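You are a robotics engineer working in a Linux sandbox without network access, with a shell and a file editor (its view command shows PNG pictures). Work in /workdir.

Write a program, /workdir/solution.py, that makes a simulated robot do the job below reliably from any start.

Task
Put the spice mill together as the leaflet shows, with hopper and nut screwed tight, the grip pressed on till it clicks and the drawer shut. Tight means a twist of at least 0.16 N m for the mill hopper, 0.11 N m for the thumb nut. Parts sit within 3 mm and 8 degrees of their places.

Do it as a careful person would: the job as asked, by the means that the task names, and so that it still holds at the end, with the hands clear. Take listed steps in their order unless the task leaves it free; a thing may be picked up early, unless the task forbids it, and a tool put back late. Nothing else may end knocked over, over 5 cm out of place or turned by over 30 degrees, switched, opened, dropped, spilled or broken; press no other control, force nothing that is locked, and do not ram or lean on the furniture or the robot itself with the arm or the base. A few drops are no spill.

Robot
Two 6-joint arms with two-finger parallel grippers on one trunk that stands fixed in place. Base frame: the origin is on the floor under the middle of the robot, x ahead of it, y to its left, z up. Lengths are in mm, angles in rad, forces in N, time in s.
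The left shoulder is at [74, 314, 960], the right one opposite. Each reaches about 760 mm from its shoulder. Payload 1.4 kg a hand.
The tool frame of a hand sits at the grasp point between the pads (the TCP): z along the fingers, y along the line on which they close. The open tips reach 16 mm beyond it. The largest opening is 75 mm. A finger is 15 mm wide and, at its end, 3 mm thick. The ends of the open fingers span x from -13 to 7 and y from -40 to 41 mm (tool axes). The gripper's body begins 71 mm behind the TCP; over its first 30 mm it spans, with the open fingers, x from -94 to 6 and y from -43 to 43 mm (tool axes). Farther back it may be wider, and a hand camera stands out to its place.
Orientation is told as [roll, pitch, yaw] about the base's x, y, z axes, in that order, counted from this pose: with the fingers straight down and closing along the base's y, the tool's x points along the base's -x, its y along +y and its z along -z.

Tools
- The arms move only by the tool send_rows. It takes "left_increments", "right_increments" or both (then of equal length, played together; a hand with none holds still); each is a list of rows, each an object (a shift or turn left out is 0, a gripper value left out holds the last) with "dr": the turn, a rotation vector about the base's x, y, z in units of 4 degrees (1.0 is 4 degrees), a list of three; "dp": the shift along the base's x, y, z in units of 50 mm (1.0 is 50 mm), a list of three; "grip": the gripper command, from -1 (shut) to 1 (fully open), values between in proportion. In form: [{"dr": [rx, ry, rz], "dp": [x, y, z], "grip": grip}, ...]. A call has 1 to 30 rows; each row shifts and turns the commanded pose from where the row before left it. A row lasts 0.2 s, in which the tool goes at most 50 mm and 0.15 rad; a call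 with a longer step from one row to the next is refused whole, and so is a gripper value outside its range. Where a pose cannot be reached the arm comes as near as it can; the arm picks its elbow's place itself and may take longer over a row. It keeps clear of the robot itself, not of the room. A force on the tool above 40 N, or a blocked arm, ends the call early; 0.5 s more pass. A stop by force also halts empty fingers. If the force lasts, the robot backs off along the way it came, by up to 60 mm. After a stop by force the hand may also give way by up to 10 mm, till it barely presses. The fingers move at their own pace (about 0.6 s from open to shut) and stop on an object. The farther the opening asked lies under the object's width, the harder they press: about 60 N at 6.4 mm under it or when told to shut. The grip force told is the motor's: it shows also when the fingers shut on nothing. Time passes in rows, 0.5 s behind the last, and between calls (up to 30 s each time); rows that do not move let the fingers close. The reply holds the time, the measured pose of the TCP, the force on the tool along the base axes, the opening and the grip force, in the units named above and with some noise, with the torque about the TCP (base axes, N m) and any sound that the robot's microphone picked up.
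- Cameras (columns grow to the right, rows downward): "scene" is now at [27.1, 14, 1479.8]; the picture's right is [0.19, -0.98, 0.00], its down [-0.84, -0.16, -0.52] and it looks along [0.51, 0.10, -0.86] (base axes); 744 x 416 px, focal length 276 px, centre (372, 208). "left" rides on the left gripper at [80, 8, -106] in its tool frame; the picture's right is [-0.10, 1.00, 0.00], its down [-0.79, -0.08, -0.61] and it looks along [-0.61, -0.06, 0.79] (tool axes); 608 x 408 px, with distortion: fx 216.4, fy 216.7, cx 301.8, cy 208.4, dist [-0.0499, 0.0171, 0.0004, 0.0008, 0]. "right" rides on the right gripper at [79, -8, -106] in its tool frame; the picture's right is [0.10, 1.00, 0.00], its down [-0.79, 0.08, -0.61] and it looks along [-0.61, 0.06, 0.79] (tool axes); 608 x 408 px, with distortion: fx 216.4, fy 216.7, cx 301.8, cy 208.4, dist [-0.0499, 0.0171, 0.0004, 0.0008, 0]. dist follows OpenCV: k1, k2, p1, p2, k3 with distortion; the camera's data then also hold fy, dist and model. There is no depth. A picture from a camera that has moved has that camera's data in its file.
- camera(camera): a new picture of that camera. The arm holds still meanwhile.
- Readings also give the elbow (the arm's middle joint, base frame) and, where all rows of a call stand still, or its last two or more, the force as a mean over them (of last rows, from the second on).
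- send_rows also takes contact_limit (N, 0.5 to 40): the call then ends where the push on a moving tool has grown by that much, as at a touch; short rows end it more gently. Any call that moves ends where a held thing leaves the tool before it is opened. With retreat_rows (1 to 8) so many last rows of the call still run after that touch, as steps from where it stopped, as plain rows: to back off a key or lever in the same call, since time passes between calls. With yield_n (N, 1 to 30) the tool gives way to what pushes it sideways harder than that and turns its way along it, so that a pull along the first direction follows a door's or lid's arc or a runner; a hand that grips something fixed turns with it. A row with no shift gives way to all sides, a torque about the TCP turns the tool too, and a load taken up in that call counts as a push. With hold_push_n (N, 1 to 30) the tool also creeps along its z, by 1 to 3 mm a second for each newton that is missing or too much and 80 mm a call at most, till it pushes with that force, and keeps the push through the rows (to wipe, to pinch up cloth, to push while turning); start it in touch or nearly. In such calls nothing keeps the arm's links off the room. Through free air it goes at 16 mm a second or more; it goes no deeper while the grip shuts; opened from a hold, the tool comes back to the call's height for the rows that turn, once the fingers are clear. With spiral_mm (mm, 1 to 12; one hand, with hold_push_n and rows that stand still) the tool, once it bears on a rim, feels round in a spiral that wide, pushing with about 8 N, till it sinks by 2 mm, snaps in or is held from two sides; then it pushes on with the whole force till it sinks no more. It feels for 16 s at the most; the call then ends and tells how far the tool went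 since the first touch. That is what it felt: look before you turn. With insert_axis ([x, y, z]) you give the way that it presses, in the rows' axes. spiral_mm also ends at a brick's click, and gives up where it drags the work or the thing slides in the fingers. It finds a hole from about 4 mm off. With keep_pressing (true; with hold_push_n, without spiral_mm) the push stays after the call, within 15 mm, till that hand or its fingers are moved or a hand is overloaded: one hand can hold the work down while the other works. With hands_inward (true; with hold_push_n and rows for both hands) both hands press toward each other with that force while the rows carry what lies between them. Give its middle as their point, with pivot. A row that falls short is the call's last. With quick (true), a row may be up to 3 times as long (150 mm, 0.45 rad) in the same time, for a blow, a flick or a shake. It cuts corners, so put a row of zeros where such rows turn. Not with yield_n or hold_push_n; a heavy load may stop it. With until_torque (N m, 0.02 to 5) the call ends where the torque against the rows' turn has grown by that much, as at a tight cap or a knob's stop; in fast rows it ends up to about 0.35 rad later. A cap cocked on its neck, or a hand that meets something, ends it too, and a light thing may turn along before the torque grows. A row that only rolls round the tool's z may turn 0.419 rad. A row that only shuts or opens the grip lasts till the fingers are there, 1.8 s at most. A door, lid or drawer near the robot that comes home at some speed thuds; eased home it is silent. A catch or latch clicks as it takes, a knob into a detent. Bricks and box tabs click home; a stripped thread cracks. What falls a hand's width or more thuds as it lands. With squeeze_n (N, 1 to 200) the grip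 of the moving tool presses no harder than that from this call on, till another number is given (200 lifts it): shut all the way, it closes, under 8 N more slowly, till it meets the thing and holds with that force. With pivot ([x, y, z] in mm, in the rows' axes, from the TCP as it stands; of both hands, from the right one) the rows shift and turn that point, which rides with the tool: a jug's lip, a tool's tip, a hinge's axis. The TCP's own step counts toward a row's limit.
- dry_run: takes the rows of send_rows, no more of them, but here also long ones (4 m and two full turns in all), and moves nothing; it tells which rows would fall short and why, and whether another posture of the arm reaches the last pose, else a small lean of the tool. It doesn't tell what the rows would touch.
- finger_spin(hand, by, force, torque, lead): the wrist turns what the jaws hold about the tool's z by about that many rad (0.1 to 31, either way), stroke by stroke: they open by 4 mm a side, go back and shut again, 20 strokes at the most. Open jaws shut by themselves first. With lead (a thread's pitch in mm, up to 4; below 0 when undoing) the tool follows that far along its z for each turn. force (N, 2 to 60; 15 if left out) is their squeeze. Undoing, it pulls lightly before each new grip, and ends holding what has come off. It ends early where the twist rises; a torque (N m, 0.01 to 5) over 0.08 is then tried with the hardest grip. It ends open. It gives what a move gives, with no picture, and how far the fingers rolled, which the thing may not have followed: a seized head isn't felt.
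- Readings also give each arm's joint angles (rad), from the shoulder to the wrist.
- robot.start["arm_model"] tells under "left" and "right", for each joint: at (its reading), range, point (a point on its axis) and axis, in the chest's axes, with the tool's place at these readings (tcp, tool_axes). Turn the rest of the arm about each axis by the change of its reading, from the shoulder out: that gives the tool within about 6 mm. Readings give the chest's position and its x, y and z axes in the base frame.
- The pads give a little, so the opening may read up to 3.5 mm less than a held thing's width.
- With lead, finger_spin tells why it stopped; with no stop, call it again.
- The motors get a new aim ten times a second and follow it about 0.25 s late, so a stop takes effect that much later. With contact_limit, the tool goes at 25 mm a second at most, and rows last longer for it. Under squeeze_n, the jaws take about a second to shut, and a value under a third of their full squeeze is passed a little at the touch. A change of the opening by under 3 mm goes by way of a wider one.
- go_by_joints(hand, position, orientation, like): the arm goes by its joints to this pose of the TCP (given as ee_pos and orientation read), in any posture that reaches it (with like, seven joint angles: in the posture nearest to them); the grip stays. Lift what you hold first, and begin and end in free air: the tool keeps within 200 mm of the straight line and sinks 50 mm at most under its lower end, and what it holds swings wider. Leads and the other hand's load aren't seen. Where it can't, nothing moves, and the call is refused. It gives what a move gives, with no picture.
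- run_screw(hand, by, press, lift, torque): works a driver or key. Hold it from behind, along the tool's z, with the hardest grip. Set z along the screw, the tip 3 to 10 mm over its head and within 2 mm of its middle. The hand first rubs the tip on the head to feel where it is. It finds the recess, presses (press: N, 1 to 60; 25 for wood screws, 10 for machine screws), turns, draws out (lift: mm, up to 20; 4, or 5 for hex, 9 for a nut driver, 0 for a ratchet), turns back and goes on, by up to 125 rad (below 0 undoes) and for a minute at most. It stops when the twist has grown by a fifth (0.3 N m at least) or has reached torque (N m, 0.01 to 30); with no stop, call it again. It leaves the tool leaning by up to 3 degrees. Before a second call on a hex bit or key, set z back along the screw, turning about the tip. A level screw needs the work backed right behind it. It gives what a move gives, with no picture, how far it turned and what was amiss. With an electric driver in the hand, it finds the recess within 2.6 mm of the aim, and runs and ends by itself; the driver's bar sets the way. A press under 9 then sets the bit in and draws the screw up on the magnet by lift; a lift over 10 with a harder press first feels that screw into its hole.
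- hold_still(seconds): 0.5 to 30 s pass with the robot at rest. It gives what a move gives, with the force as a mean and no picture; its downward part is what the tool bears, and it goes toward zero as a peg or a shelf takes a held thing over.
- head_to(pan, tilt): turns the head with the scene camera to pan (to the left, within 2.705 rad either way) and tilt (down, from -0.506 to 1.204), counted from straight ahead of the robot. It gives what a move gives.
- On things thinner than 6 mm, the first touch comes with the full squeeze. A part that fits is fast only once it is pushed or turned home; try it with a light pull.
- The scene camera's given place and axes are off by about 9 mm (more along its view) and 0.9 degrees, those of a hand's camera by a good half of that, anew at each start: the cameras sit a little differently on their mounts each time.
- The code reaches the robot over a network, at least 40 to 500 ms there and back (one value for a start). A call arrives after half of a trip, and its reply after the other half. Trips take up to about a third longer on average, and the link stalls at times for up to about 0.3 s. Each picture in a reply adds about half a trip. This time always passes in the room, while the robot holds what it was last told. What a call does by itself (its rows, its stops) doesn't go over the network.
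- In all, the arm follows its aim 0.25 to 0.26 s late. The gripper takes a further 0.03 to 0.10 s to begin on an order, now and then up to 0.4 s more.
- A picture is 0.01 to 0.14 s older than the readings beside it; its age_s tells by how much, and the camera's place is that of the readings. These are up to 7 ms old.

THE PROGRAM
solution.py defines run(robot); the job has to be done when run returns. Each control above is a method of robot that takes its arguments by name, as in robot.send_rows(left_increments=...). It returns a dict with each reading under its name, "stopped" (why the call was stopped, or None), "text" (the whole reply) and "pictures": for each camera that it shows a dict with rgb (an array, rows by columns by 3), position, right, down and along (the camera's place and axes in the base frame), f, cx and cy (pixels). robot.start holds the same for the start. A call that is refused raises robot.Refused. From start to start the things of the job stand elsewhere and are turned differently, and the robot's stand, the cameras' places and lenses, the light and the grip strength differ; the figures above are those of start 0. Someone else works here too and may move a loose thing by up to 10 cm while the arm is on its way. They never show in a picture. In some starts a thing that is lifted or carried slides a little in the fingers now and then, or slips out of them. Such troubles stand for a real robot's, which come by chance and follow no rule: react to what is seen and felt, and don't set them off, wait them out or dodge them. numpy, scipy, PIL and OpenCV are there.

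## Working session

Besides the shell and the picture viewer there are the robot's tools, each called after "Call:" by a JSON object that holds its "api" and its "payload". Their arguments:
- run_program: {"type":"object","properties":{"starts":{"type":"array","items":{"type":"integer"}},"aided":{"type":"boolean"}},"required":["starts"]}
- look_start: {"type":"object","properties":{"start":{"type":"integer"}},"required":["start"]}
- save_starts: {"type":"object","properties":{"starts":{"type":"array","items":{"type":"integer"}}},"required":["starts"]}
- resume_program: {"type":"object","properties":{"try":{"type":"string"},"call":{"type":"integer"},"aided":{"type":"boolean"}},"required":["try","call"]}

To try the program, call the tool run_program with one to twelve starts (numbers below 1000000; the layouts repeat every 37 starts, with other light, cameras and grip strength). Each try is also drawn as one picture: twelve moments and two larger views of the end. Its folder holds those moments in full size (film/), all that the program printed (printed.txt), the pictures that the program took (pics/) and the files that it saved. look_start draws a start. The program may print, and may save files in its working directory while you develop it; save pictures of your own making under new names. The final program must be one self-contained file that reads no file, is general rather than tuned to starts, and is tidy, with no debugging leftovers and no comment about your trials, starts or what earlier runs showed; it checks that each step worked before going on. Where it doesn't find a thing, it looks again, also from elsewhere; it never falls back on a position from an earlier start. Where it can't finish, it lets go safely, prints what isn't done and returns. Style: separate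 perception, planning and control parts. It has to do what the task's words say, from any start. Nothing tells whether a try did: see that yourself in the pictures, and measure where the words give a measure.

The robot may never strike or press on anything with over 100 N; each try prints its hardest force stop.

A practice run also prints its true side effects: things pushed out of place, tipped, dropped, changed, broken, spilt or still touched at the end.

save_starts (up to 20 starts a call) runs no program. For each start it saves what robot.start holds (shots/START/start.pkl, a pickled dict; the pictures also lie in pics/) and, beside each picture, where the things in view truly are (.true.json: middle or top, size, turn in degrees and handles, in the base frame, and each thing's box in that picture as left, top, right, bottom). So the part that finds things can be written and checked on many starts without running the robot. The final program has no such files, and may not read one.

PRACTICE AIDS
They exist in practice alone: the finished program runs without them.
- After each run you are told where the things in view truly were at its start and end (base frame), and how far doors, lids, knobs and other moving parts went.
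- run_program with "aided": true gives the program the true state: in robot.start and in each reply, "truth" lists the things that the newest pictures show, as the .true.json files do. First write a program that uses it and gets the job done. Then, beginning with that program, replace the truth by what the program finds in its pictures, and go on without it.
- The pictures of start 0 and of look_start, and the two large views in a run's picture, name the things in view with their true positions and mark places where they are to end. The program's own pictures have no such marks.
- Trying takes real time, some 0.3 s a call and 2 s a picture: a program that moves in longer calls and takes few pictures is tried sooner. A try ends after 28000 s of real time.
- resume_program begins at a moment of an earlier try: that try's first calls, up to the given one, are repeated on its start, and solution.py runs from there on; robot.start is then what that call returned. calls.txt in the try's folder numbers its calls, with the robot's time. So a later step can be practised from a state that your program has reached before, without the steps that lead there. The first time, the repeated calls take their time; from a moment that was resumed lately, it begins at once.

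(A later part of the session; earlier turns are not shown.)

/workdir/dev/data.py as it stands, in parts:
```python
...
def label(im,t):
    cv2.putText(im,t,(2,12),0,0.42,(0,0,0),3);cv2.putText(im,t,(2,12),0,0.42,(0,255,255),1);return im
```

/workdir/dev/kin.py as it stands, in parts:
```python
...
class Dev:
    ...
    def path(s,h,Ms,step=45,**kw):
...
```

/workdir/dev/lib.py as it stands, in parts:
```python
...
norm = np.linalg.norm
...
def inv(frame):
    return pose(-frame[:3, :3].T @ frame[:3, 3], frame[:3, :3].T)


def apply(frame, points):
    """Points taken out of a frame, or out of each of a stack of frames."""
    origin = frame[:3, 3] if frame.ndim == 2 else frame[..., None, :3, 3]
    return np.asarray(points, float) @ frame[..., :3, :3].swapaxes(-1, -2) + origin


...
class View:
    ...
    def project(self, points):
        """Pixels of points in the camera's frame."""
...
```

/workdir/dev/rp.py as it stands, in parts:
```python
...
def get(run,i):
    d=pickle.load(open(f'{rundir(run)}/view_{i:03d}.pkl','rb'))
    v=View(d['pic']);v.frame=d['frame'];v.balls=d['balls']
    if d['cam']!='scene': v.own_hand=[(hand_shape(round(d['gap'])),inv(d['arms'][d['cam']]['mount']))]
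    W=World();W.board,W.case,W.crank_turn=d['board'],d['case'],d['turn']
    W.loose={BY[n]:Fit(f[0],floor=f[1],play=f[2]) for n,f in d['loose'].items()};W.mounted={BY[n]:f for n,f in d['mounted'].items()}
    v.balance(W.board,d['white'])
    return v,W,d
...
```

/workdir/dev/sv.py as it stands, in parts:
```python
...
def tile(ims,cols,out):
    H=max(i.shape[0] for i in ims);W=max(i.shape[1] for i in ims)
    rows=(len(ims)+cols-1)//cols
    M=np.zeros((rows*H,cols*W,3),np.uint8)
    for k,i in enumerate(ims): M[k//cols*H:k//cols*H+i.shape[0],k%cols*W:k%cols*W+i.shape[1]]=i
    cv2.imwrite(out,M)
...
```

Call:
{"api": "run_program", "payload": {"starts": [299,302,308,309,311,312,313,314,316,317,318,319], "aided": true}}

```text
start 299: the program ran to its end; ended at 994 s after 389 calls; force stops 0; side effects: none; picture: runs/037_start299/film.png
truly, at the start (base frame, mm): spice mill case middle [399.0, 102.0, 796.0], turned -90.0 degrees; spice drawer middle [300.0, -2.0, 774.0], turned -133.0 degrees; ring burr middle [249.0, 407.0, 764.0], turned 163.0 degrees; burr spindle middle [444.0, 262.0, 814.0], turned -90.0 degrees; hopper cover middle [421.0, 350.0, 762.0], turned 121.0 degrees; thrust collar middle [245.0, 223.0, 757.0], turned 159.0 degrees; mill crank middle [429.0, -68.0, 766.0], turned 27.0 degrees; mill hopper middle [294.0, 352.0, 777.0], turned 48.0 degrees; thumb nut middle [390.0, -218.0, 762.0], turned -57.0 degrees; crank grip middle [243.0, -30.0, 771.0], turned 26.0 degrees; pastry board middle [354.0, 102.0, 753.0], turned -90.0 degrees; mill leaflet middle [658.0, 102.0, 873.0], turned -90.0 degrees
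truly, at the end (base frame, mm): spice mill case middle [399.0, 102.0, 796.0], turned -90.0 degrees; spice drawer middle [382.0, 101.0, 786.0], turned -90.0 degrees; burr spindle middle [404.0, 101.0, 877.0], turned 173.0 degrees; hopper cover middle [404.0, 102.0, 885.0], turned 87.0 degrees; thrust collar middle [404.0, 102.0, 901.0], turned 123.0 degrees; mill crank middle [405.0, 66.0, 922.0], turned -89.0 degrees; mill hopper middle [404.0, 102.0, 854.0], turned -38.0 degrees; thumb nut middle [404.0, 100.0, 933.0], turned -170.0 degrees; crank grip middle [405.0, 30.0, 937.0], turned 35.0 degrees
The spice mill is put together.

start 302: the program ran to its end; ended at 1057 s after 537 calls; force stops 0; side effects: none; picture: runs/037_start302/film.png
truly, at the start (base frame, mm): spice mill case middle [505.0, 66.0, 796.0], turned -90.0 degrees; spice drawer middle [375.0, -84.0, 774.0], turned -90.0 degrees; ring burr middle [337.0, 370.0, 764.0], turned 163.0 degrees; burr spindle middle [550.0, 226.0, 814.0], turned -90.0 degrees; hopper cover middle [385.0, 172.0, 762.0], turned 27.0 degrees; thrust collar middle [492.0, 396.0, 752.0], turned -45.0 degrees; mill crank middle [525.0, -127.0, 766.0], turned -161.0 degrees; mill hopper middle [448.0, 239.0, 777.0], turned 149.0 degrees; thumb nut middle [381.0, -276.0, 750.0], turned 51.0 degrees; crank grip middle [506.0, -221.0, 771.0], turned -141.0 degrees; pastry board middle [460.0, 66.0, 753.0], turned -90.0 degrees
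truly, at the end (base frame, mm): spice mill case middle [505.0, 66.0, 796.0], turned -90.0 degrees; spice drawer middle [488.0, 67.0, 786.0], turned -90.0 degrees; burr spindle middle [511.0, 65.0, 877.0], turned -99.0 degrees; hopper cover middle [510.0, 66.0, 885.0], turned 8.0 degrees; thrust collar middle [510.0, 65.0, 901.0], turned -170.0 degrees; mill crank middle [510.0, 30.0, 921.0], turned -91.0 degrees; mill hopper middle [510.0, 66.0, 854.0], turned 72.0 degrees; thumb nut middle [510.0, 64.0, 933.0], turned -118.0 degrees; crank grip middle [510.0, -6.0, 937.0], turned -77.0 degrees
The spice mill is put together.

start 308: the program ran to its end; ended at 991 s after 497 calls; force stops 0; side effects: none; picture: runs/037_start308/film.png
truly, at the start (base frame, mm): spice mill case middle [469.0, 31.0, 796.0], turned -90.0 degrees; spice drawer middle [335.0, -100.0, 774.0], turned 71.0 degrees; ring burr middle [416.0, 243.0, 764.0], turned -170.0 degrees; burr spindle middle [514.0, 191.0, 814.0], turned -90.0 degrees; hopper cover middle [463.0, 375.0, 756.0], turned -87.0 degrees; thrust collar middle [314.0, 157.0, 757.0], turned -109.0 degrees; mill crank middle [393.0, -314.0, 761.0], turned 56.0 degrees; mill hopper middle [344.0, 338.0, 777.0], turned -158.0 degrees; thumb nut middle [288.0, -176.0, 762.0], turned -23.0 degrees; crank grip middle [497.0, -274.0, 771.0], turned 151.0 degrees; pastry board middle [424.0, 31.0, 753.0], turned -90.0 degrees
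truly, at the end (base frame, mm): spice mill case middle [470.0, 31.0, 796.0], turned -90.0 degrees; spice drawer middle [452.0, 31.0, 786.0], turned -91.0 degrees; hopper cover middle [475.0, 30.0, 885.0], turned 148.0 degrees; thrust collar middle [475.0, 30.0, 901.0], turned -107.0 degrees; mill crank middle [475.0, -5.0, 922.0], turned -89.0 degrees; mill hopper middle [475.0, 31.0, 854.0], turned -147.0 degrees; thumb nut middle [475.0, 29.0, 932.0], turned -98.0 degrees; crank grip middle [476.0, -41.0, 937.0], turned -137.0 degrees
Trying again: the fingers shut to 0.0 mm on the ring burr.
The spice mill is put together.

start 309: the program ran to its end; ended at 881 s after 440 calls; force stops 0; side effects: none; picture: runs/037_start309/film.png
truly, at the start (base frame, mm): spice mill case middle [469.0, 31.0, 796.0], turned -90.0 degrees; spice drawer middle [333.0, -90.0, 774.0], turned -77.0 degrees; ring burr middle [457.0, 233.0, 764.0], turned -117.0 degrees; burr spindle middle [514.0, 191.0, 814.0], turned -90.0 degrees; hopper cover middle [367.0, 203.0, 762.0], turned -85.0 degrees; thrust collar middle [320.0, 313.0, 757.0], turned 155.0 degrees; mill crank middle [535.0, -211.0, 766.0], turned -113.0 degrees; mill hopper middle [420.0, 314.0, 777.0], turned -167.0 degrees; thumb nut middle [493.0, -129.0, 762.0], turned -92.0 degrees; crank grip middle [404.0, -273.0, 771.0], turned -76.0 degrees; pastry board middle [424.0, 31.0, 753.0], turned -90.0 degrees
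truly, at the end (base frame, mm): spice mill case middle [470.0, 31.0, 796.0], turned -90.0 degrees; spice drawer middle [452.0, 31.0, 786.0], turned -90.0 degrees; hopper cover middle [475.0, 30.0, 885.0], turned -103.0 degrees; thrust collar middle [475.0, 30.0, 901.0], turned 80.0 degrees; mill crank middle [476.0, -6.0, 922.0], turned -88.0 degrees; mill hopper middle [475.0, 31.0, 854.0], turned 167.0 degrees; thumb nut middle [475.0, 29.0, 933.0], turned 173.0 degrees; crank grip middle [477.0, -41.0, 937.0], turned -3.0 degrees
Trying again: the fingers shut to 0.0 mm on the thumb nut.
The spice mill is put together.

start 311: the program ran to its end; ended at 1070 s after 532 calls; force stops 0; side effects: none; picture: runs/037_start311/film.png
truly, at the start (base frame, mm): spice mill case middle [505.0, 66.0, 796.0], turned -90.0 degrees; spice drawer middle [384.0, -74.0, 774.0], turned 47.0 degrees; ring burr middle [454.0, 253.0, 764.0], turned -77.0 degrees; burr spindle middle [550.0, 226.0, 814.0], turned -90.0 degrees; hopper cover middle [398.0, 190.0, 762.0], turned 23.0 degrees; thrust collar middle [319.0, 145.0, 757.0], turned 78.0 degrees; mill crank middle [550.0, -192.0, 766.0], turned 29.0 degrees; mill hopper middle [339.0, 307.0, 777.0], turned -142.0 degrees; thumb nut middle [528.0, -272.0, 750.0], turned 138.0 degrees; crank grip middle [395.0, -349.0, 752.0], turned -67.0 degrees; pastry board middle [460.0, 66.0, 753.0], turned -90.0 degrees
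truly, at the end (base frame, mm): spice mill case middle [505.0, 66.0, 796.0], turned -90.0 degrees; spice drawer middle [487.0, 66.0, 786.0], turned -90.0 degrees; hopper cover middle [510.0, 65.0, 885.0], turned 3.0 degrees; thrust collar middle [510.0, 65.0, 901.0], turned 111.0 degrees; mill crank middle [512.0, 29.0, 921.0], turned -88.0 degrees; mill hopper middle [510.0, 66.0, 854.0], turned 138.0 degrees; thumb nut middle [510.0, 64.0, 933.0], turned -7.0 degrees; crank grip middle [513.0, -7.0, 936.0], turned -106.0 degrees
The spice mill is put together.

start 312: the program ran to its end; ended at 1006 s after 487 calls; force stops 0; side effects: none; picture: runs/037_start312/film.png
truly, at the start (base frame, mm): spice mill case middle [474.0, 98.0, 796.0], turned -90.0 degrees; spice drawer middle [344.0, -52.0, 774.0], turned -90.0 degrees; ring burr middle [333.0, 428.0, 760.0], turned -83.0 degrees; burr spindle middle [519.0, 258.0, 814.0], turned -90.0 degrees; hopper cover middle [455.0, 309.0, 762.0], turned -66.0 degrees; thrust collar middle [373.0, 353.0, 757.0], turned 177.0 degrees; mill crank middle [346.0, 173.0, 766.0], turned 45.0 degrees; mill hopper middle [436.0, 436.0, 772.0], turned -151.0 degrees; thumb nut middle [497.0, -206.0, 762.0], turned 0.0 degrees; crank grip middle [460.0, -247.0, 759.0], turned 57.0 degrees; pastry board middle [429.0, 98.0, 753.0], turned -90.0 degrees
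truly, at the end (base frame, mm): spice mill case middle [474.0, 98.0, 796.0], turned -90.0 degrees; spice drawer middle [457.0, 98.0, 786.0], turned -91.0 degrees; burr spindle middle [480.0, 96.0, 877.0], turned 173.0 degrees; hopper cover middle [480.0, 97.0, 885.0], turned -92.0 degrees; thrust collar middle [480.0, 96.0, 901.0], turned 143.0 degrees; mill crank middle [480.0, 61.0, 921.0], turned -89.0 degrees; mill hopper middle [479.0, 98.0, 854.0], turned 87.0 degrees; thumb nut middle [479.0, 95.0, 933.0], turned -80.0 degrees; crank grip middle [481.0, 25.0, 936.0], turned 72.0 degrees
Trying again: the hopper is the wrong way up.
The spice mill is put together.

start 313: the program ran to its end; ended at 1134 s after 514 calls; force stops 0; side effects: none; picture: runs/037_start313/film.png
truly, at the start (base frame, mm): spice mill case middle [438.0, 207.0, 796.0], turned -90.0 degrees; spice drawer middle [316.0, 59.0, 774.0], turned -173.0 degrees; ring burr middle [522.0, 475.0, 764.0], turned 151.0 degrees; burr spindle middle [483.0, 367.0, 814.0], turned -90.0 degrees; hopper cover middle [276.0, 446.0, 762.0], turned -92.0 degrees; thrust collar middle [261.0, 139.0, 757.0], turned 38.0 degrees; mill crank middle [527.0, 26.0, 766.0], turned 125.0 degrees; mill hopper middle [390.0, 520.0, 777.0], turned -135.0 degrees; thumb nut middle [458.0, -149.0, 750.0], turned 5.0 degrees; crank grip middle [292.0, 256.0, 771.0], turned -63.0 degrees; pastry board middle [393.0, 207.0, 753.0], turned -90.0 degrees; mill leaflet middle [703.0, 227.0, 873.0], turned -89.0 degrees
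truly, at the end (base frame, mm): spice mill case middle [438.0, 207.0, 796.0], turned -90.0 degrees; spice drawer middle [421.0, 208.0, 786.0], turned -90.0 degrees; hopper cover middle [443.0, 206.0, 885.0], turned 175.0 degrees; thrust collar middle [443.0, 206.0, 901.0], turned 125.0 degrees; mill crank middle [444.0, 171.0, 921.0], turned -90.0 degrees; mill hopper middle [443.0, 207.0, 854.0], turned 169.0 degrees; thumb nut middle [443.0, 205.0, 933.0], turned 171.0 degrees; crank grip middle [444.0, 135.0, 937.0], turned -54.0 degrees; pastry board middle [393.0, 207.0, 753.0], turned -90.0 degrees
Trying again: the crank slipped out of the fingers.
Trying again: the fingers shut to 4.0 mm on the thumb nut.
The spice mill is put together.

start 314: the program ran to its end; ended at 1047 s after 506 calls; force stops 0; side effects: none; picture: runs/037_start314/film.png
truly, at the start (base frame, mm): spice mill case middle [469.0, 31.0, 796.0], turned -90.0 degrees; spice drawer middle [363.0, -120.0, 774.0], turned -45.0 degrees; ring burr middle [361.0, 373.0, 758.0], turned 57.0 degrees; burr spindle middle [514.0, 191.0, 814.0], turned -90.0 degrees; hopper cover middle [326.0, 138.0, 762.0], turned 110.0 degrees; thrust collar middle [281.0, 320.0, 757.0], turned 8.0 degrees; mill crank middle [521.0, -168.0, 766.0], turned 84.0 degrees; mill hopper middle [556.0, 344.0, 777.0], turned -178.0 degrees; thumb nut middle [363.0, -252.0, 762.0], turned -90.0 degrees; crank grip middle [402.0, -321.0, 759.0], turned -40.0 degrees; pastry board middle [424.0, 31.0, 753.0], turned -90.0 degrees
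truly, at the end (base frame, mm): spice mill case middle [470.0, 31.0, 796.0], turned -90.0 degrees; spice drawer middle [452.0, 30.0, 786.0], turned -90.0 degrees; burr spindle middle [475.0, 30.0, 877.0], turned -97.0 degrees; hopper cover middle [475.0, 30.0, 885.0], turned 102.0 degrees; thrust collar middle [475.0, 29.0, 901.0], turned -79.0 degrees; mill crank middle [475.0, -6.0, 921.0], turned -89.0 degrees; mill hopper middle [475.0, 31.0, 854.0], turned 124.0 degrees; thumb nut middle [475.0, 28.0, 933.0], turned 172.0 degrees; crank grip middle [476.0, -42.0, 936.0], turned 63.0 degrees
Trying again: the hopper slipped out of the fingers.
Trying again: the thumb nut slipped out of the fingers.
The spice mill is put together.

start 316: the program ran to its end; ended at 1117 s after 540 calls; force stops 0; side effects: none; picture: runs/037_start316/film.png
truly, at the start (base frame, mm): spice mill case middle [505.0, -4.0, 796.0], turned -90.0 degrees; spice drawer middle [389.0, -347.0, 771.0], turned 145.0 degrees; ring burr middle [394.0, 301.0, 764.0], turned 173.0 degrees; burr spindle middle [550.0, 156.0, 814.0], turned -90.0 degrees; hopper cover middle [336.0, 104.0, 762.0], turned -157.0 degrees; thrust collar middle [374.0, -88.0, 757.0], turned -177.0 degrees; mill crank middle [532.0, -302.0, 766.0], turned 73.0 degrees; mill hopper middle [636.0, 305.0, 772.0], turned -133.0 degrees; thumb nut middle [472.0, -259.0, 762.0], turned -87.0 degrees; crank grip middle [309.0, -29.0, 771.0], turned -9.0 degrees; pastry board middle [460.0, -4.0, 753.0], turned -90.0 degrees
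truly, at the end (base frame, mm): spice mill case middle [505.0, -4.0, 796.0], turned -90.0 degrees; spice drawer middle [487.0, -3.0, 786.0], turned -90.0 degrees; hopper cover middle [510.0, -5.0, 885.0], turned -163.0 degrees; thrust collar middle [509.0, -5.0, 901.0], turned -131.0 degrees; mill crank middle [510.0, -41.0, 921.0], turned -89.0 degrees; mill hopper middle [510.0, -4.0, 854.0], turned 172.0 degrees; thumb nut middle [509.0, -6.0, 933.0], turned -170.0 degrees; crank grip middle [511.0, -76.0, 936.0], turned 35.0 degrees
The spice mill is put together.

start 317: the program ran to its end; ended at 843 s after 422 calls; force stops 0; side effects: none; picture: runs/037_start317/film.png
truly, at the start (base frame, mm): spice mill case middle [505.0, 137.0, 796.0], turned -90.0 degrees; spice drawer middle [438.0, -52.0, 774.0], turned 47.0 degrees; ring burr middle [619.0, 390.0, 764.0], turned -11.0 degrees; burr spindle middle [550.0, 297.0, 814.0], turned -90.0 degrees; hopper cover middle [359.0, 241.0, 762.0], turned -173.0 degrees; thrust collar middle [463.0, 505.0, 746.0], turned 37.0 degrees; mill crank middle [416.0, -207.0, 762.0], turned -96.0 degrees; mill hopper middle [512.0, 379.0, 777.0], turned 155.0 degrees; thumb nut middle [379.0, 82.0, 762.0], turned 45.0 degrees; crank grip middle [539.0, -134.0, 771.0], turned 27.0 degrees; pastry board middle [460.0, 137.0, 753.0], turned -90.0 degrees
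truly, at the end (base frame, mm): spice mill case middle [505.0, 137.0, 796.0], turned -90.0 degrees; spice drawer middle [487.0, 136.0, 786.0], turned -90.0 degrees; hopper cover middle [510.0, 136.0, 885.0], turned -154.0 degrees; thrust collar middle [510.0, 136.0, 901.0], turned 8.0 degrees; mill crank middle [511.0, 101.0, 921.0], turned -88.0 degrees; mill hopper middle [510.0, 137.0, 854.0], turned 131.0 degrees; thumb nut middle [510.0, 135.0, 933.0], turned -79.0 degrees; crank grip middle [513.0, 65.0, 937.0], turned -15.0 degrees
The spice mill is put together.

start 318: the program ran to its end; ended at 942 s after 440 calls; force stops 0; side effects: none; picture: runs/037_start318/film.png
truly, at the start (base frame, mm): spice mill case middle [434.0, 66.0, 796.0], turned -90.0 degrees; spice drawer middle [327.0, -43.0, 774.0], turned -124.0 degrees; ring burr middle [506.0, 384.0, 764.0], turned -38.0 degrees; burr spindle middle [479.0, 226.0, 814.0], turned -90.0 degrees; hopper cover middle [369.0, 216.0, 762.0], turned -90.0 degrees; thrust collar middle [272.0, 206.0, 757.0], turned -46.0 degrees; mill crank middle [504.0, -148.0, 766.0], turned 71.0 degrees; mill hopper middle [385.0, 398.0, 774.0], turned -24.0 degrees; thumb nut middle [397.0, -240.0, 762.0], turned -72.0 degrees; crank grip middle [412.0, -143.0, 771.0], turned 115.0 degrees; pastry board middle [389.0, 66.0, 753.0], turned -90.0 degrees; mill leaflet middle [702.0, 70.0, 873.0], turned -89.0 degrees
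truly, at the end (base frame, mm): spice mill case middle [434.0, 66.0, 796.0], turned -90.0 degrees; spice drawer middle [416.0, 66.0, 786.0], turned -90.0 degrees; burr spindle middle [439.0, 65.0, 877.0], turned -98.0 degrees; hopper cover middle [439.0, 65.0, 885.0], turned -99.0 degrees; thrust collar middle [439.0, 65.0, 901.0], turned -79.0 degrees; mill crank middle [439.0, 29.0, 921.0], turned -90.0 degrees; mill hopper middle [439.0, 66.0, 854.0], turned -144.0 degrees; thumb nut middle [439.0, 63.0, 933.0], turned -135.0 degrees; crank grip middle [439.0, -7.0, 936.0], turned 179.0 degrees
Trying again: the fingers met something on their way down.
The spice mill is put together.

start 319: the program ran to its end; ended at 1132 s after 429 calls; force stops 0; side effects: none; picture: runs/037_start319/film.png
truly, at the start (base frame, mm): spice mill case middle [469.0, 173.0, 796.0], turned -90.0 degrees; spice drawer middle [346.0, -51.0, 774.0], turned 14.0 degrees; ring burr middle [434.0, 437.0, 764.0], turned -110.0 degrees; burr spindle middle [514.0, 333.0, 814.0], turned -90.0 degrees; hopper cover middle [586.0, 479.0, 762.0], turned -119.0 degrees; thrust collar middle [286.0, 278.0, 757.0], turned -17.0 degrees; mill crank middle [533.0, -137.0, 766.0], turned 135.0 degrees; mill hopper middle [301.0, 483.0, 777.0], turned 64.0 degrees; thumb nut middle [432.0, -172.0, 751.0], turned -179.0 degrees; crank grip middle [327.0, -169.0, 759.0], turned -10.0 degrees; pastry board middle [424.0, 173.0, 753.0], turned -90.0 degrees
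truly, at the end (base frame, mm): spice mill case middle [470.0, 173.0, 796.0], turned -90.0 degrees; spice drawer middle [452.0, 172.0, 786.0], turned -90.0 degrees; hopper cover middle [475.0, 172.0, 885.0], turned -146.0 degrees; thrust collar middle [476.0, 172.0, 901.0], turned 26.0 degrees; mill crank middle [520.0, -165.0, 756.0], turned 130.0 degrees; mill hopper middle [475.0, 173.0, 854.0], turned -5.0 degrees; thumb nut middle [432.0, -172.0, 751.0], turned -179.0 degrees; crank grip middle [327.0, -169.0, 759.0], turned -10.0 degrees
Trying again: the crank slipped out of the fingers.
Trying again: the crank is not to be found.
Trying again: the crank is not to be found.
Trying again: the crank is not to be found.
Trying again: the crank is not to be found.
Trying again: the crank is not to be found.
Not finished: development limit: setbacks. Not done: crank, thumb nut, grip.
```

```bash
cd /workdir; grep -v '^[23]' runs/037_start319/log.txt | sed -n '/MOVE crank/,$p' | cut -c3-200 | head -50; for s in 308 309 312 313 314 318; do echo == $s; grep -v '^[23]' runs/037_start$s/log.txt | grep -B6 -A5 SETBACK | cut -c3-200; done
```

```text
 469s c215 #39 MOVE crank right ASIDE hold (24, 0, 8) pitch 30>30 gap 29 cost 6.2 to [398. -39. 752.]
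 480s c218 #40 close crank 0.58 (0.80) at [ 534. -138.  766.] tilt 0 |true err [-1.2  0.1  0.4] tilt 0 dyaw 0.6
 489s c223 #40 picked gap 10.8 miss [ 2.7 -1.3  1.8]
 490s c224 #40 SETBACK the crank slipped out of the fingers
 509s c233 #43 find crank 0.53 (0.68) at [ 527. -164.  764.] tilt 25 |true err [4.8 1.7 8.2] tilt 90 dyaw 1.1
 509s c233 #43 MOVE crank right mount hold (42, 0, 8) pitch 45>60 gap 29 cost 5.0 to [478. 172. 908.]
 524s c237 #44 close crank 0.28 (0.44) at [ 533. -169.  764.] tilt 13 |true err [11.3 -2.7  7.8] tilt 90 dyaw 4.2
 524s c237 #44 RIVAL crank 0.40 (0.57) at [ 533. -156.  757.] tilt 90 |true err [10.9 10.2  1.1] tilt 90 dyaw -3.0
 542s c244 #47 find crank 0.46 (0.64) at [ 534. -156.  755.] tilt 91 |true err [12.  10.  -0.6] tilt 90 dyaw -4.6
 550s c246 #48 find crank 0.43 (0.65) at [ 534. -156.  755.] tilt 91 |true err [12.2 10.  -0.6] tilt 90 dyaw -4.8
 560s c248 #49 find crank 0.52 (0.57) at [270. 421. 765.] tilt 0 |true err [-252.5  586.6    9.4] tilt 90 dyaw -55.6
 560s c248 #49 MOVE crank left mount hold (24, 0, 8) pitch 30>30 gap 29 cost 3.1 to [478. 172. 908.]
 577s c252 #50 close crank 0.16 (0.22) at [261. 420. 762.] tilt 0 |true err [-261.5  585.6    6.3] tilt 90 dyaw -40.6
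 577s c252 #50 RIVAL crank 0.22 (0.27) at [251. 357. 760.] tilt 17 |true err [-271.5  523.3    3.6] tilt 90 dyaw 150.7
 595s c260 #53 find crank 0.25 (0.34) at [448. 243. 766.] tilt 0 |true err [-73.8 408.7   9.8] tilt 90 dyaw -130.2
 605s c262 #54 find crank 0.25 (0.34) at [448. 243. 766.] tilt 0 |true err [-73.8 408.7   9.8] tilt 90 dyaw -130.2
 614s c264 #55 find crank 0.24 (0.58) at [589. 485. 779.] tilt 43 |true err [ 66.8 651.4  22.6] tilt 90 dyaw 79.8
 622s c266 #56 find crank 0.33 (0.61) at [ 521. -166.  751.] tilt 93 |true err [-0.6 -0.4 -5.4] tilt 90 dyaw -1.8
 629s c268 #57 find crank 0.37 (0.34) at [213. 202. 754.] tilt 0 |true err [-308.6  367.7   -2.3] tilt 90 dyaw -42.1
 638s c271 #58 find crank 0.37 (0.34) at [213. 202. 754.] tilt 0 |true err [-308.6  367.7   -2.3] tilt 90 dyaw -42.1
 648s c275 #60 on case? crank 0.23 (0.31) at [527. 153. 842.] tilt 0 |true err [  4.8 318.9  85.9] tilt 90 dyaw -129.5
 654s c278 #61 find crank 0.25 (0.51) at [613. 327. 783.] tilt 51 |true err [ 90.9 492.6  26.7] tilt 90 dyaw -104.1
 662s c281 #62 find crank 0.34 (0.38) at [ 531. -165.  765.] tilt 0 |true err [8.6 0.7 9.1] tilt 90 dyaw -8.2
 671s c283 #63 find crank 0.37 (0.46) at [ 538. -173.  753.] tilt 0 |true err [15.9 -6.7 -2.8] tilt 90 dyaw 0.5
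 679s c285 #64 find crank 0.36 (0.55) at [ 537. -172.  759.] tilt 7 |true err [14.8 -5.9  2.5] tilt 90 dyaw 3.9
 687s c287 #65 find crank 0.36 (0.46) at [ 534. -174.  760.] tilt 11 |true err [11.5 -8.3  4. ] tilt 90 dyaw -4.1
 687s c287 #65 SETBACK the crank is not to be found
 706s c295 #68 find crank 0.30 (0.56) at [612. 312. 771.] tilt 25 |true err [ 89.7 478.5  14.6] tilt 90 dyaw 28.0
 713s c297 #69 find crank 0.21 (0.20) at [614. 316. 770.] tilt 24 |true err [ 92.  482.1  13.6] tilt 90 dyaw 29.9
 721s c299 #70 find crank 0.33 (0.46) at [ 500. -129.  766.] tilt 0 |true err [-22.3  37.   10. ] tilt 90 dyaw 25.6
 729s c301 #71 find crank 0.28 (0.39) at [ 547. -184.  754.] tilt 0 |true err [ 24.8 -18.3  -2.2] tilt 90 dyaw -176.4
 737s c303 #72 find crank 0.30 (0.39) at [ 547. -184.  754.] tilt 0 |true err [ 24.8 -18.3  -2.2] tilt 90 dyaw -176.4
 748s c306 #73 find crank 0.30 (0.40) at [625. 372. 780.] tilt 43 |true err [103.1 537.6  23.7] tilt 90 dyaw 78.2
 758s c310 #75 on case? crank 0.24 (0.31) at [527. 155. 842.] tilt 0 |true err [  5.1 320.7  86.2] tilt 90 dyaw -137.5
 765s c313 #76 find crank 0.30 (0.46) at [618. 341. 783.] tilt 51 |true err [ 96.4 507.5  27.2] tilt 90 dyaw 35.9
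 774s c316 #77 find crank 0.35 (0.43) at [ 537. -160.  753.] tilt 122 |true err [14.7  5.8 -3.3] tilt 90 dyaw 173.3
 782s c318 #78 find crank 0.36 (0.43) at [ 537. -160.  753.] tilt 122 |true err [14.7  5.8 -3.3] tilt 90 dyaw 173.3
 791s c320 #79 find crank 0.36 (0.54) at [ 537. -172.  758.] tilt 6 |true err [15.1 -6.2  2.5] tilt 90 dyaw 4.1
 798s c322 #80 find crank 0.34 (0.49) at [ 542. -185.  753.] tilt 0 |true err [ 20.1 -18.7  -3. ] tilt 90 dyaw 176.2
 798s c322 #80 SETBACK the crank is not to be found
 817s c330 #83 find crank 0.30 (0.55) at [611. 311. 771.] tilt 25 |true err [ 89.3 476.9  14.9] tilt 90 dyaw 23.8
 824s c332 #84 find crank 0.20 (0.21) at [614. 316. 770.] tilt 23 |true err [ 91.6 482.2  14.3] tilt 90 dyaw 29.3
 833s c334 #85 find crank 0.32 (0.44) at [ 503. -132.  766.] tilt 0 |true err [-18.7  33.6  10. ] tilt 90 dyaw 20.0
 840s c336 #86 find crank 0.32 (0.42) at [ 533. -161.  753.] tilt 0 |true err [11.1  5.5 -2.6] tilt 90 dyaw -6.3
 847s c338 #87 find crank 0.36 (0.34) at [214. 202. 754.] tilt 0 |true err [-308.1  367.6   -2.3] tilt 90 dyaw -41.2
 857s c341 #88 find crank 0.36 (0.34) at [214. 202. 754.] tilt 0 |true err [-308.1  367.6   -2.3] tilt 90 dyaw -41.2
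 867s c345 #90 on case? crank 0.24 (0.34) at [526. 152. 842.] tilt 0 |true err [  3.7 318.5  85.9] tilt 90 dyaw -129.6
 874s c348 #91 find crank 0.28 (0.46) at [618. 370. 781.] tilt 48 |true err [ 96.4 536.4  24.9] tilt 90 dyaw 81.5
 883s c351 #92 find crank 0.34 (0.41) at [ 538. -161.  753.] tilt 121 |true err [15.9  4.8 -3.2] tilt 90 dyaw 173.5
 892s c353 #93 find crank 0.36 (0.40) at [ 538. -174.  753.] tilt 0 |true err [16.  -8.2 -2.8] tilt 90 dyaw -7.9
== 308
 212s c83 #22 mill 0.72 [1.6 0.8 2.1] [-0.05  0.09  0.16]
 212s c83 #22 knob left gap 34 p45 left 0: seen 0.68 [ -0.7 -93.6  12.8], thought out 36.8
 217s c87 #22 picked gap 16.5 miss [-0.4 -0.7 -1. ]
 220s c88 #22 pushed: out 2.6 F [-5.6, 0.2, 2.0]
 230s c93 #23 MOVE ring burr left mount hold (0, 0, 20) pitch 30>30 gap 60 cost 0.5 to [478.  35. 828.]
 236s c96 #24 close ring burr 0.77 (0.73) at [417. 247. 765.] tilt 0 |true err [-2.1  0.6  1.1] tilt 0
 240s c99 #24 SETBACK the fingers shut to 0.0 mm on the ring burr
 246s c103 #25 GONE ring burr
 255s c108 #27 find ring burr 0.71 (0.64) at [498. 269. 763.] tilt 0 |true err [-2.2  1.7 -1. ] tilt 0
 255s c108 #27 MOVE ring burr left mount hold (0, 0, 20) pitch 30>30 gap 60 cost 0.5 to [478.  35. 828.]
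 261s c111 #28 close ring burr 0.78 (0.76) at [498. 270. 765.] tilt 0 |true err [-1.9  3.5  0.9] tilt 0
 266s c115 #28 picked gap 40.9 miss [ 0.4 -0.5  0.2]
== 309
 483s c241 #42   square 0.00: -0.9
 487s c245 #43 mill 0.67 [-0.4 -0.5  1.1] [ 0.05 -0.1  -0.02]
 487s c245 #43 VERIFY crank 0.39 off [ 1.7 -2.  11.7] tilt 2.4 |true foot 149.0 (seat 156.3) tilt 5
 487s c245 #43 crank seen 0.51 (0.76) turn -5.5 pin [ 69.6  -6.  150.4] |true -6
 495s c248 #44 MOVE thumb nut left mount hold (0, 0, 10) pitch 45>45 gap 41 cost 2.4 to [484.  38. 922.]
 504s c252 #45 close thumb nut 0.86 (0.82) at [ 501. -129.  766.] tilt 0 |true err [ 9.5 -1.4  4.4] tilt 0
 510s c256 #45 SETBACK the fingers shut to 0.0 mm on the thumb nut
 520s c261 #46 GONE thumb nut
 530s c267 #48 find thumb nut 0.76 (0.74) at [ 424. -148.  761.] tilt 0 |true err [-3.  -0.4 -0.7] tilt 0
 530s c267 #48 MOVE thumb nut left mount hold (0, 0, 10) pitch 30>30 gap 41 cost 2.2 to [484.  38. 922.]
 546s c272 #49 close thumb nut 0.87 (0.85) at [ 425. -153.  767.] tilt 0 |true err [-2.7 -5.7  4.9] tilt 0
 552s c277 #49 picked gap 21.9 miss [0.5 0.8 0.2]
== 312
 306s c154 #34 held 0.75 [-1.7  0.2  0.1] [-0.3  1.9 -0. ]; wide 0.75 [-1.7  0.3  0.1] [-0.4  2.  -0.1] |true err [-2.4  0.1  2.7] tilt 1 own tilt 1.7
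 306s c154 #34 mill 0.66 [-1.4 -0.2  1.6] [ 0.08  0.17 -0.28]
 306s c154 #34   seen at [-0.5 -0.4 10.1]
 312s c158 #34   lower (0, 0): 11.6 F [-3.1, 1.4, 4.6]
 312s c159 #35 held 0.77 [ 0.2  0.  -0.6] [-0.4 -0.1 -0. ]; wide 0.79 [ 0.5 -0.  -0.8] [-0.5  0.5 -0.4] |true err [-0.9  1.2  2.7] tilt 0 own tilt 0.6
 312s c159 #35 mill 0.67 [-1.   0.6  1.3] [ 0.05  0.16 -0.23]
 312s c159 #35 SETBACK the hopper is the wrong way up
 324s c164 #36 held 0.85 [ 0.5 -0.3 -0.8] [ 0.  -0.1  0.1]; wide 0.85 [ 0.5 -0.3 -0.8] [ 0.1 -0.1  0.1] |true err [-3.7 -1.6  5.3] tilt 89 own tilt 91.5
 329s c169 #37 close hopper 0.85 (0.84) at [344.  52. 787.] tilt 90 |true err [-2.8 -0.9  5.6] tilt 90
 337s c172 #38 MOVE hopper right ASIDE hold (0, 0, 38) pitch 30>120 gap 75 cost 6.5 to [ 322. -121.  781.]
 346s c176 #39 close hopper 0.73 (0.66) at [347.  52. 784.] tilt 91 |true err [-0.2 -1.1  2.8] tilt 90
 346s c176 #39 FLIPPED
== 313
 524s c245 #44 mill 0.74 [ 0.6 -1.2  2.6] [ 0.17  0.12 -0.24]
 524s c245 #44 VERIFY collar 0.65 off [ 0.3 -0.4  0.7] tilt 1.6 |true foot 143.0 (seat 143.3) tilt 0
 530s c248 #45 MOVE crank left ASIDE hold (0, 0, 9) pitch 30>30 gap 38 cost 6.5 to [415.  -3. 752.]
 546s c252 #46 close crank 0.61 (0.71) at [533.  31. 770.] tilt 0 |true err [-1.6 -3.5  3.7] tilt 0 dyaw 0.1
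 553s c256 #46 picked gap 19.6 miss [-0.5  0.   0.7]
 560s c258 #46 STOP stopped in row 15 (left hand): the held thing left the tool; the commanded pose is now the measured one heard None
 560s c258 #46 SETBACK the crank slipped out of the fingers
 580s c267 #49 find crank 0.54 (0.78) at [516. -16. 765.] tilt 0 |true err [-1.5 -2.7 -0.6] tilt 0 dyaw 0.3
 580s c267 #49 MOVE crank left mount hold (24, 0, 8) pitch 30>30 gap 29 cost 1.8 to [449. 215. 908.]
 601s c272 #50 close crank 0.61 (0.75) at [517. -17. 770.] tilt 0 |true err [-1.3 -3.7  3.8] tilt 0 dyaw 0.5
 609s c277 #50 picked gap 10.8 miss [ 0.1 -0.6  0.4]
 619s c282 #51 held 0.64 [-0.9 -0.7  0.1] [-0.   0.5  0.2]; wide 0.64 [-0.8 -0.7  0. ] [-0.1  0.5  0.3] |true err [-0.4  0.4  1.8] tilt 1 dyaw 0.4 own tilt 0.5

 734s c351 #65 mill 0.77 [ 1.3 -1.9  2.3] [ 0.1   0.09 -0.22]
 734s c351 #65   seen at [-3.3  1.2  1.2]
 742s c354 #66 mill 0.74 [-1.5 -3.3  1. ] [ 0.08  0.01 -0.18]
 742s c354 #66 crank seen 0.35 (0.66) turn 6.3 pin [ 69.3   8.5 150.5] |true 6
 749s c358 #66 strokes -1.95 0.98
 755s c360 #66 STOP None heard thud
 761s c362 #66 SETBACK the fingers shut to 4.0 mm on the thumb nut
 784s c372 #68 mill 0.76 [-0.2 -1.5  1.4] [ 0.23  0.13 -0.2 ]
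 784s c372 #68 on mill? thumb nut 0.12 [ 1.9 -2.  -9. ]
 796s c376 #70 find thumb nut 0.87 (0.87) at [363. 430. 762.] tilt 0 |true err [0.8 1.4 0.4] tilt 0
 796s c376 #70 MOVE thumb nut left mount hold (0, 0, 10) pitch 30>30 gap 41 cost 1.6 to [449. 215. 922.]
 805s c380 #71 close thumb nut 0.83 (0.82) at [367. 433. 762.] tilt 0 |true err [4.2 3.9 0.4] tilt 0
== 314
 248s c114 #27 mill 0.72 [-1.1  0.7  2.4] [0.12 0.12 0.22]
 248s c114 #27 VERIFY spindle 0.54 off [0.9 1.2 0.3] tilt 1.1 |true foot 68.0 (seat 68.3) tilt 0
 253s c116 #28 MOVE hopper left mount hold (0, 0, 38) pitch 45>45 gap 75 cost 2.2 to [475.  28. 829.]
 260s c119 #29 close hopper 0.72 (0.68) at [558. 341. 777.] tilt 1 |true err [-0.1  0.3  0.3] tilt 0
 264s c122 #29 picked gap 57.3 miss [-0.2  0.2  0.9]
 268s c124 #29 STOP stopped in row 8 (left hand): the held thing left the tool; the commanded pose is now the measured one heard None
 268s c124 #29 SETBACK the hopper slipped out of the fingers
 284s c133 #32 find hopper 0.81 (0.78) at [561. 249. 779.] tilt 0 |true err [-0.8 -0.2  2.1] tilt 0
 284s c133 #32 MOVE hopper left mount hold (0, 0, 38) pitch 45>45 gap 75 cost 2.3 to [475.  28. 829.]
 291s c136 #33 close hopper 0.74 (0.65) at [562. 251. 779.] tilt 0 |true err [0.2 2.3 1.5] tilt 0
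 296s c140 #33 picked gap 57.3 miss [-0.4 -1.  -0.9]
 301s c145 #34 held 0.85 [-1.2  0.  -1.1] [-0.1  0.4 -0. ]; wide 0.85 [-1.2  0.  -1.1] [-0.1  0.4 -2.2] |true err [-1.3 -0.8  3.5] tilt 0 own tilt 0.7

 583s c289 #51 VERIFY crank 0.47 off [0.  0.3 0.4] tilt 5.5 |true foot 149.0 (seat 156.3) tilt 5
 583s c289 #51 crank seen 0.51 (0.70) turn -12.0 pin [ 68.3 -14.1 150.2] |true -6
 590s c292 #52 MOVE thumb nut left mount hold (0, 0, 10) pitch 45>45 gap 41 cost 2.2 to [475.  28. 922.]
 600s c296 #53 close thumb nut 0.82 (0.81) at [ 360. -258.  771.] tilt 0 |true err [-3.8 -2.9  8.7] tilt 0
 606s c301 #53 picked gap 22.3 miss [-0.5  0.6 -0. ]
 609s c303 #53 STOP stopped in row 1 (left hand): the held thing left the tool; the commanded pose is now the measured one heard None
 609s c303 #53 SETBACK the thumb nut slipped out of the fingers
 627s c313 #56 find thumb nut 0.80 (0.84) at [ 375. -254.  762.] tilt 0 |true err [ 0.3 -1.2  0. ] tilt 0
 627s c313 #56 MOVE thumb nut left mount hold (0, 0, 10) pitch 45>45 gap 41 cost 2.2 to [475.  28. 922.]
 642s c318 #57 close thumb nut 0.83 (0.82) at [ 371. -257.  770.] tilt 0 |true err [-3.6 -4.8  8.1] tilt 0
 648s c323 #57 picked gap 22.1 miss [-0.2  1.6  0.4]
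 655s c328 #58 held 0.79 [0.4 0.1 2.3] [-0.2 -0.5  0. ]; wide 0.79 [ 0.6 -0.1  2.3] [-0.4 -1.3 -2.2] |true err [ 1.9 -1.3  3.9] tilt 0 own tilt 0.4
== 318
 398s c199 #33 mill 0.68 [-0.1  1.8  2.7] [ 0.07  0.23 -0.04]
 404s c203 #33   lower (0, 0): -0.4 F [1.2, -1.3, 4.2]
 408s c206 #34 mill 0.66 [-0.3  0.7  2.9] [ 0.21  0.34 -0.24]
 408s c206 #34 VERIFY cover 0.72 off [ 0.2  1.3 -0.3] tilt 0.7 |true foot 122.0 (seat 122.5) tilt 0
 414s c209 #35 MOVE collar right mount hold (0, 0, 8) pitch 30>30 gap 47 cost 0.1 to [445.  60. 895.]
 425s c213 #36 close collar 0.79 (0.78) at [278. 207. 758.] tilt 0 |true err [-2.2  3.   1.2] tilt 0
 430s c217 #36 SETBACK the fingers met something on their way down
 441s c222 #37 MOVE collar right mount hold (0, 0, 8) pitch 30>30 gap 47 cost 0.1 to [445.  60. 895.]
 452s c226 #38 close collar 0.80 (0.79) at [278. 207. 758.] tilt 0 |true err [-2.3  2.5  1.4] tilt 0
 458s c231 #38 picked gap 28.9 miss [-0.2  0.4  2.8]
 464s c236 #39 held 0.73 [-1.7  0.5  1.4] [0.2 1.2 0. ]; wide 0.74 [-1.5  0.6  1.2] [ 0.2  1.4 -0.1] |true err [2.5 0.8 1.2] tilt 1 own tilt 1.9
 464s c236 #39 mill 0.66 [ 0.3 -0.7  2.3] [-0.17  0.37  0.11]
```

```bash
cd /workdir/dev; cat > /tmp/q.py <<'E'
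import sys;sys.path.insert(0,'/workdir/dev')
from rp import *
from PIL import Image
ims=[]
for run,i in [('037_start319',k) for k in (42,43,44,46,47,56,62,64)]+[('036_start265',48)]:
    v,W,d=get(run,i);t=d['truth']['mill crank'];c=np.array(t['centre'])
    px=v.project(apply(inv(v.frame),c));r=int(70*v.focal[0]/norm(c-v.frame[:3,3]))
    x,y=px.astype(int);im=np.pad(v.rgb.astype(np.uint8),((300,300),(300,300),(0,0)))[y+300-r:y+300+r,x+300-r:x+300+r]
    ims.append(label(cv2.resize(im,(500,500),interpolation=cv2.INTER_CUBIC),'%s %d %s'%(run,i,d['cam'])))
    print(i,t)
tile(ims,3,'../v/a.png')
E
python3 /tmp/q.py
```

```text
42 {'name': 'mill crank', 'centre': [520.0, -165.0, 756.0], 'size': [91.0, 22.0, 28.0], 'yaw': 130.0, 'tilt': 90, 'foot_top_z': [738.0, 774.0], 'pic': 42}
43 {'name': 'mill crank', 'centre': [520.0, -165.0, 756.0], 'size': [91.0, 22.0, 28.0], 'yaw': 130.0, 'tilt': 90, 'foot_top_z': [738.0, 774.0], 'pic': 43}
44 {'name': 'mill crank', 'centre': [520.0, -165.0, 756.0], 'size': [91.0, 22.0, 28.0], 'yaw': 130.0, 'tilt': 90, 'foot_top_z': [738.0, 774.0], 'pic': 44}
46 {'name': 'mill crank', 'centre': [520.0, -165.0, 756.0], 'size': [91.0, 22.0, 28.0], 'yaw': 130.0, 'tilt': 90, 'foot_top_z': [738.0, 774.0], 'pic': 46}
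47 {'name': 'mill crank', 'centre': [520.0, -165.0, 756.0], 'size': [91.0, 22.0, 28.0], 'yaw': 130.0, 'tilt': 90, 'foot_top_z': [738.0, 774.0], 'pic': 47}
56 {'name': 'mill crank', 'centre': [520.0, -165.0, 756.0], 'size': [91.0, 22.0, 28.0], 'yaw': 130.0, 'tilt': 90, 'foot_top_z': [738.0, 774.0], 'pic': 56}
62 {'name': 'mill crank', 'centre': [520.0, -165.0, 756.0], 'size': [91.0, 22.0, 28.0], 'yaw': 130.0, 'tilt': 90, 'foot_top_z': [738.0, 774.0], 'pic': 62}
64 {'name': 'mill crank', 'centre': [520.0, -165.0, 756.0], 'size': [91.0, 22.0, 28.0], 'yaw': 130.0, 'tilt': 90, 'foot_top_z': [738.0, 774.0], 'pic': 64}
48 {'name': 'mill crank', 'centre': [594.0, -20.0, 762.0], 'size': [91.0, 22.0, 28.0], 'yaw': -157.0, 'tilt': 90, 'foot_top_z': [751.0, 774.0], 'pic': 48}
```

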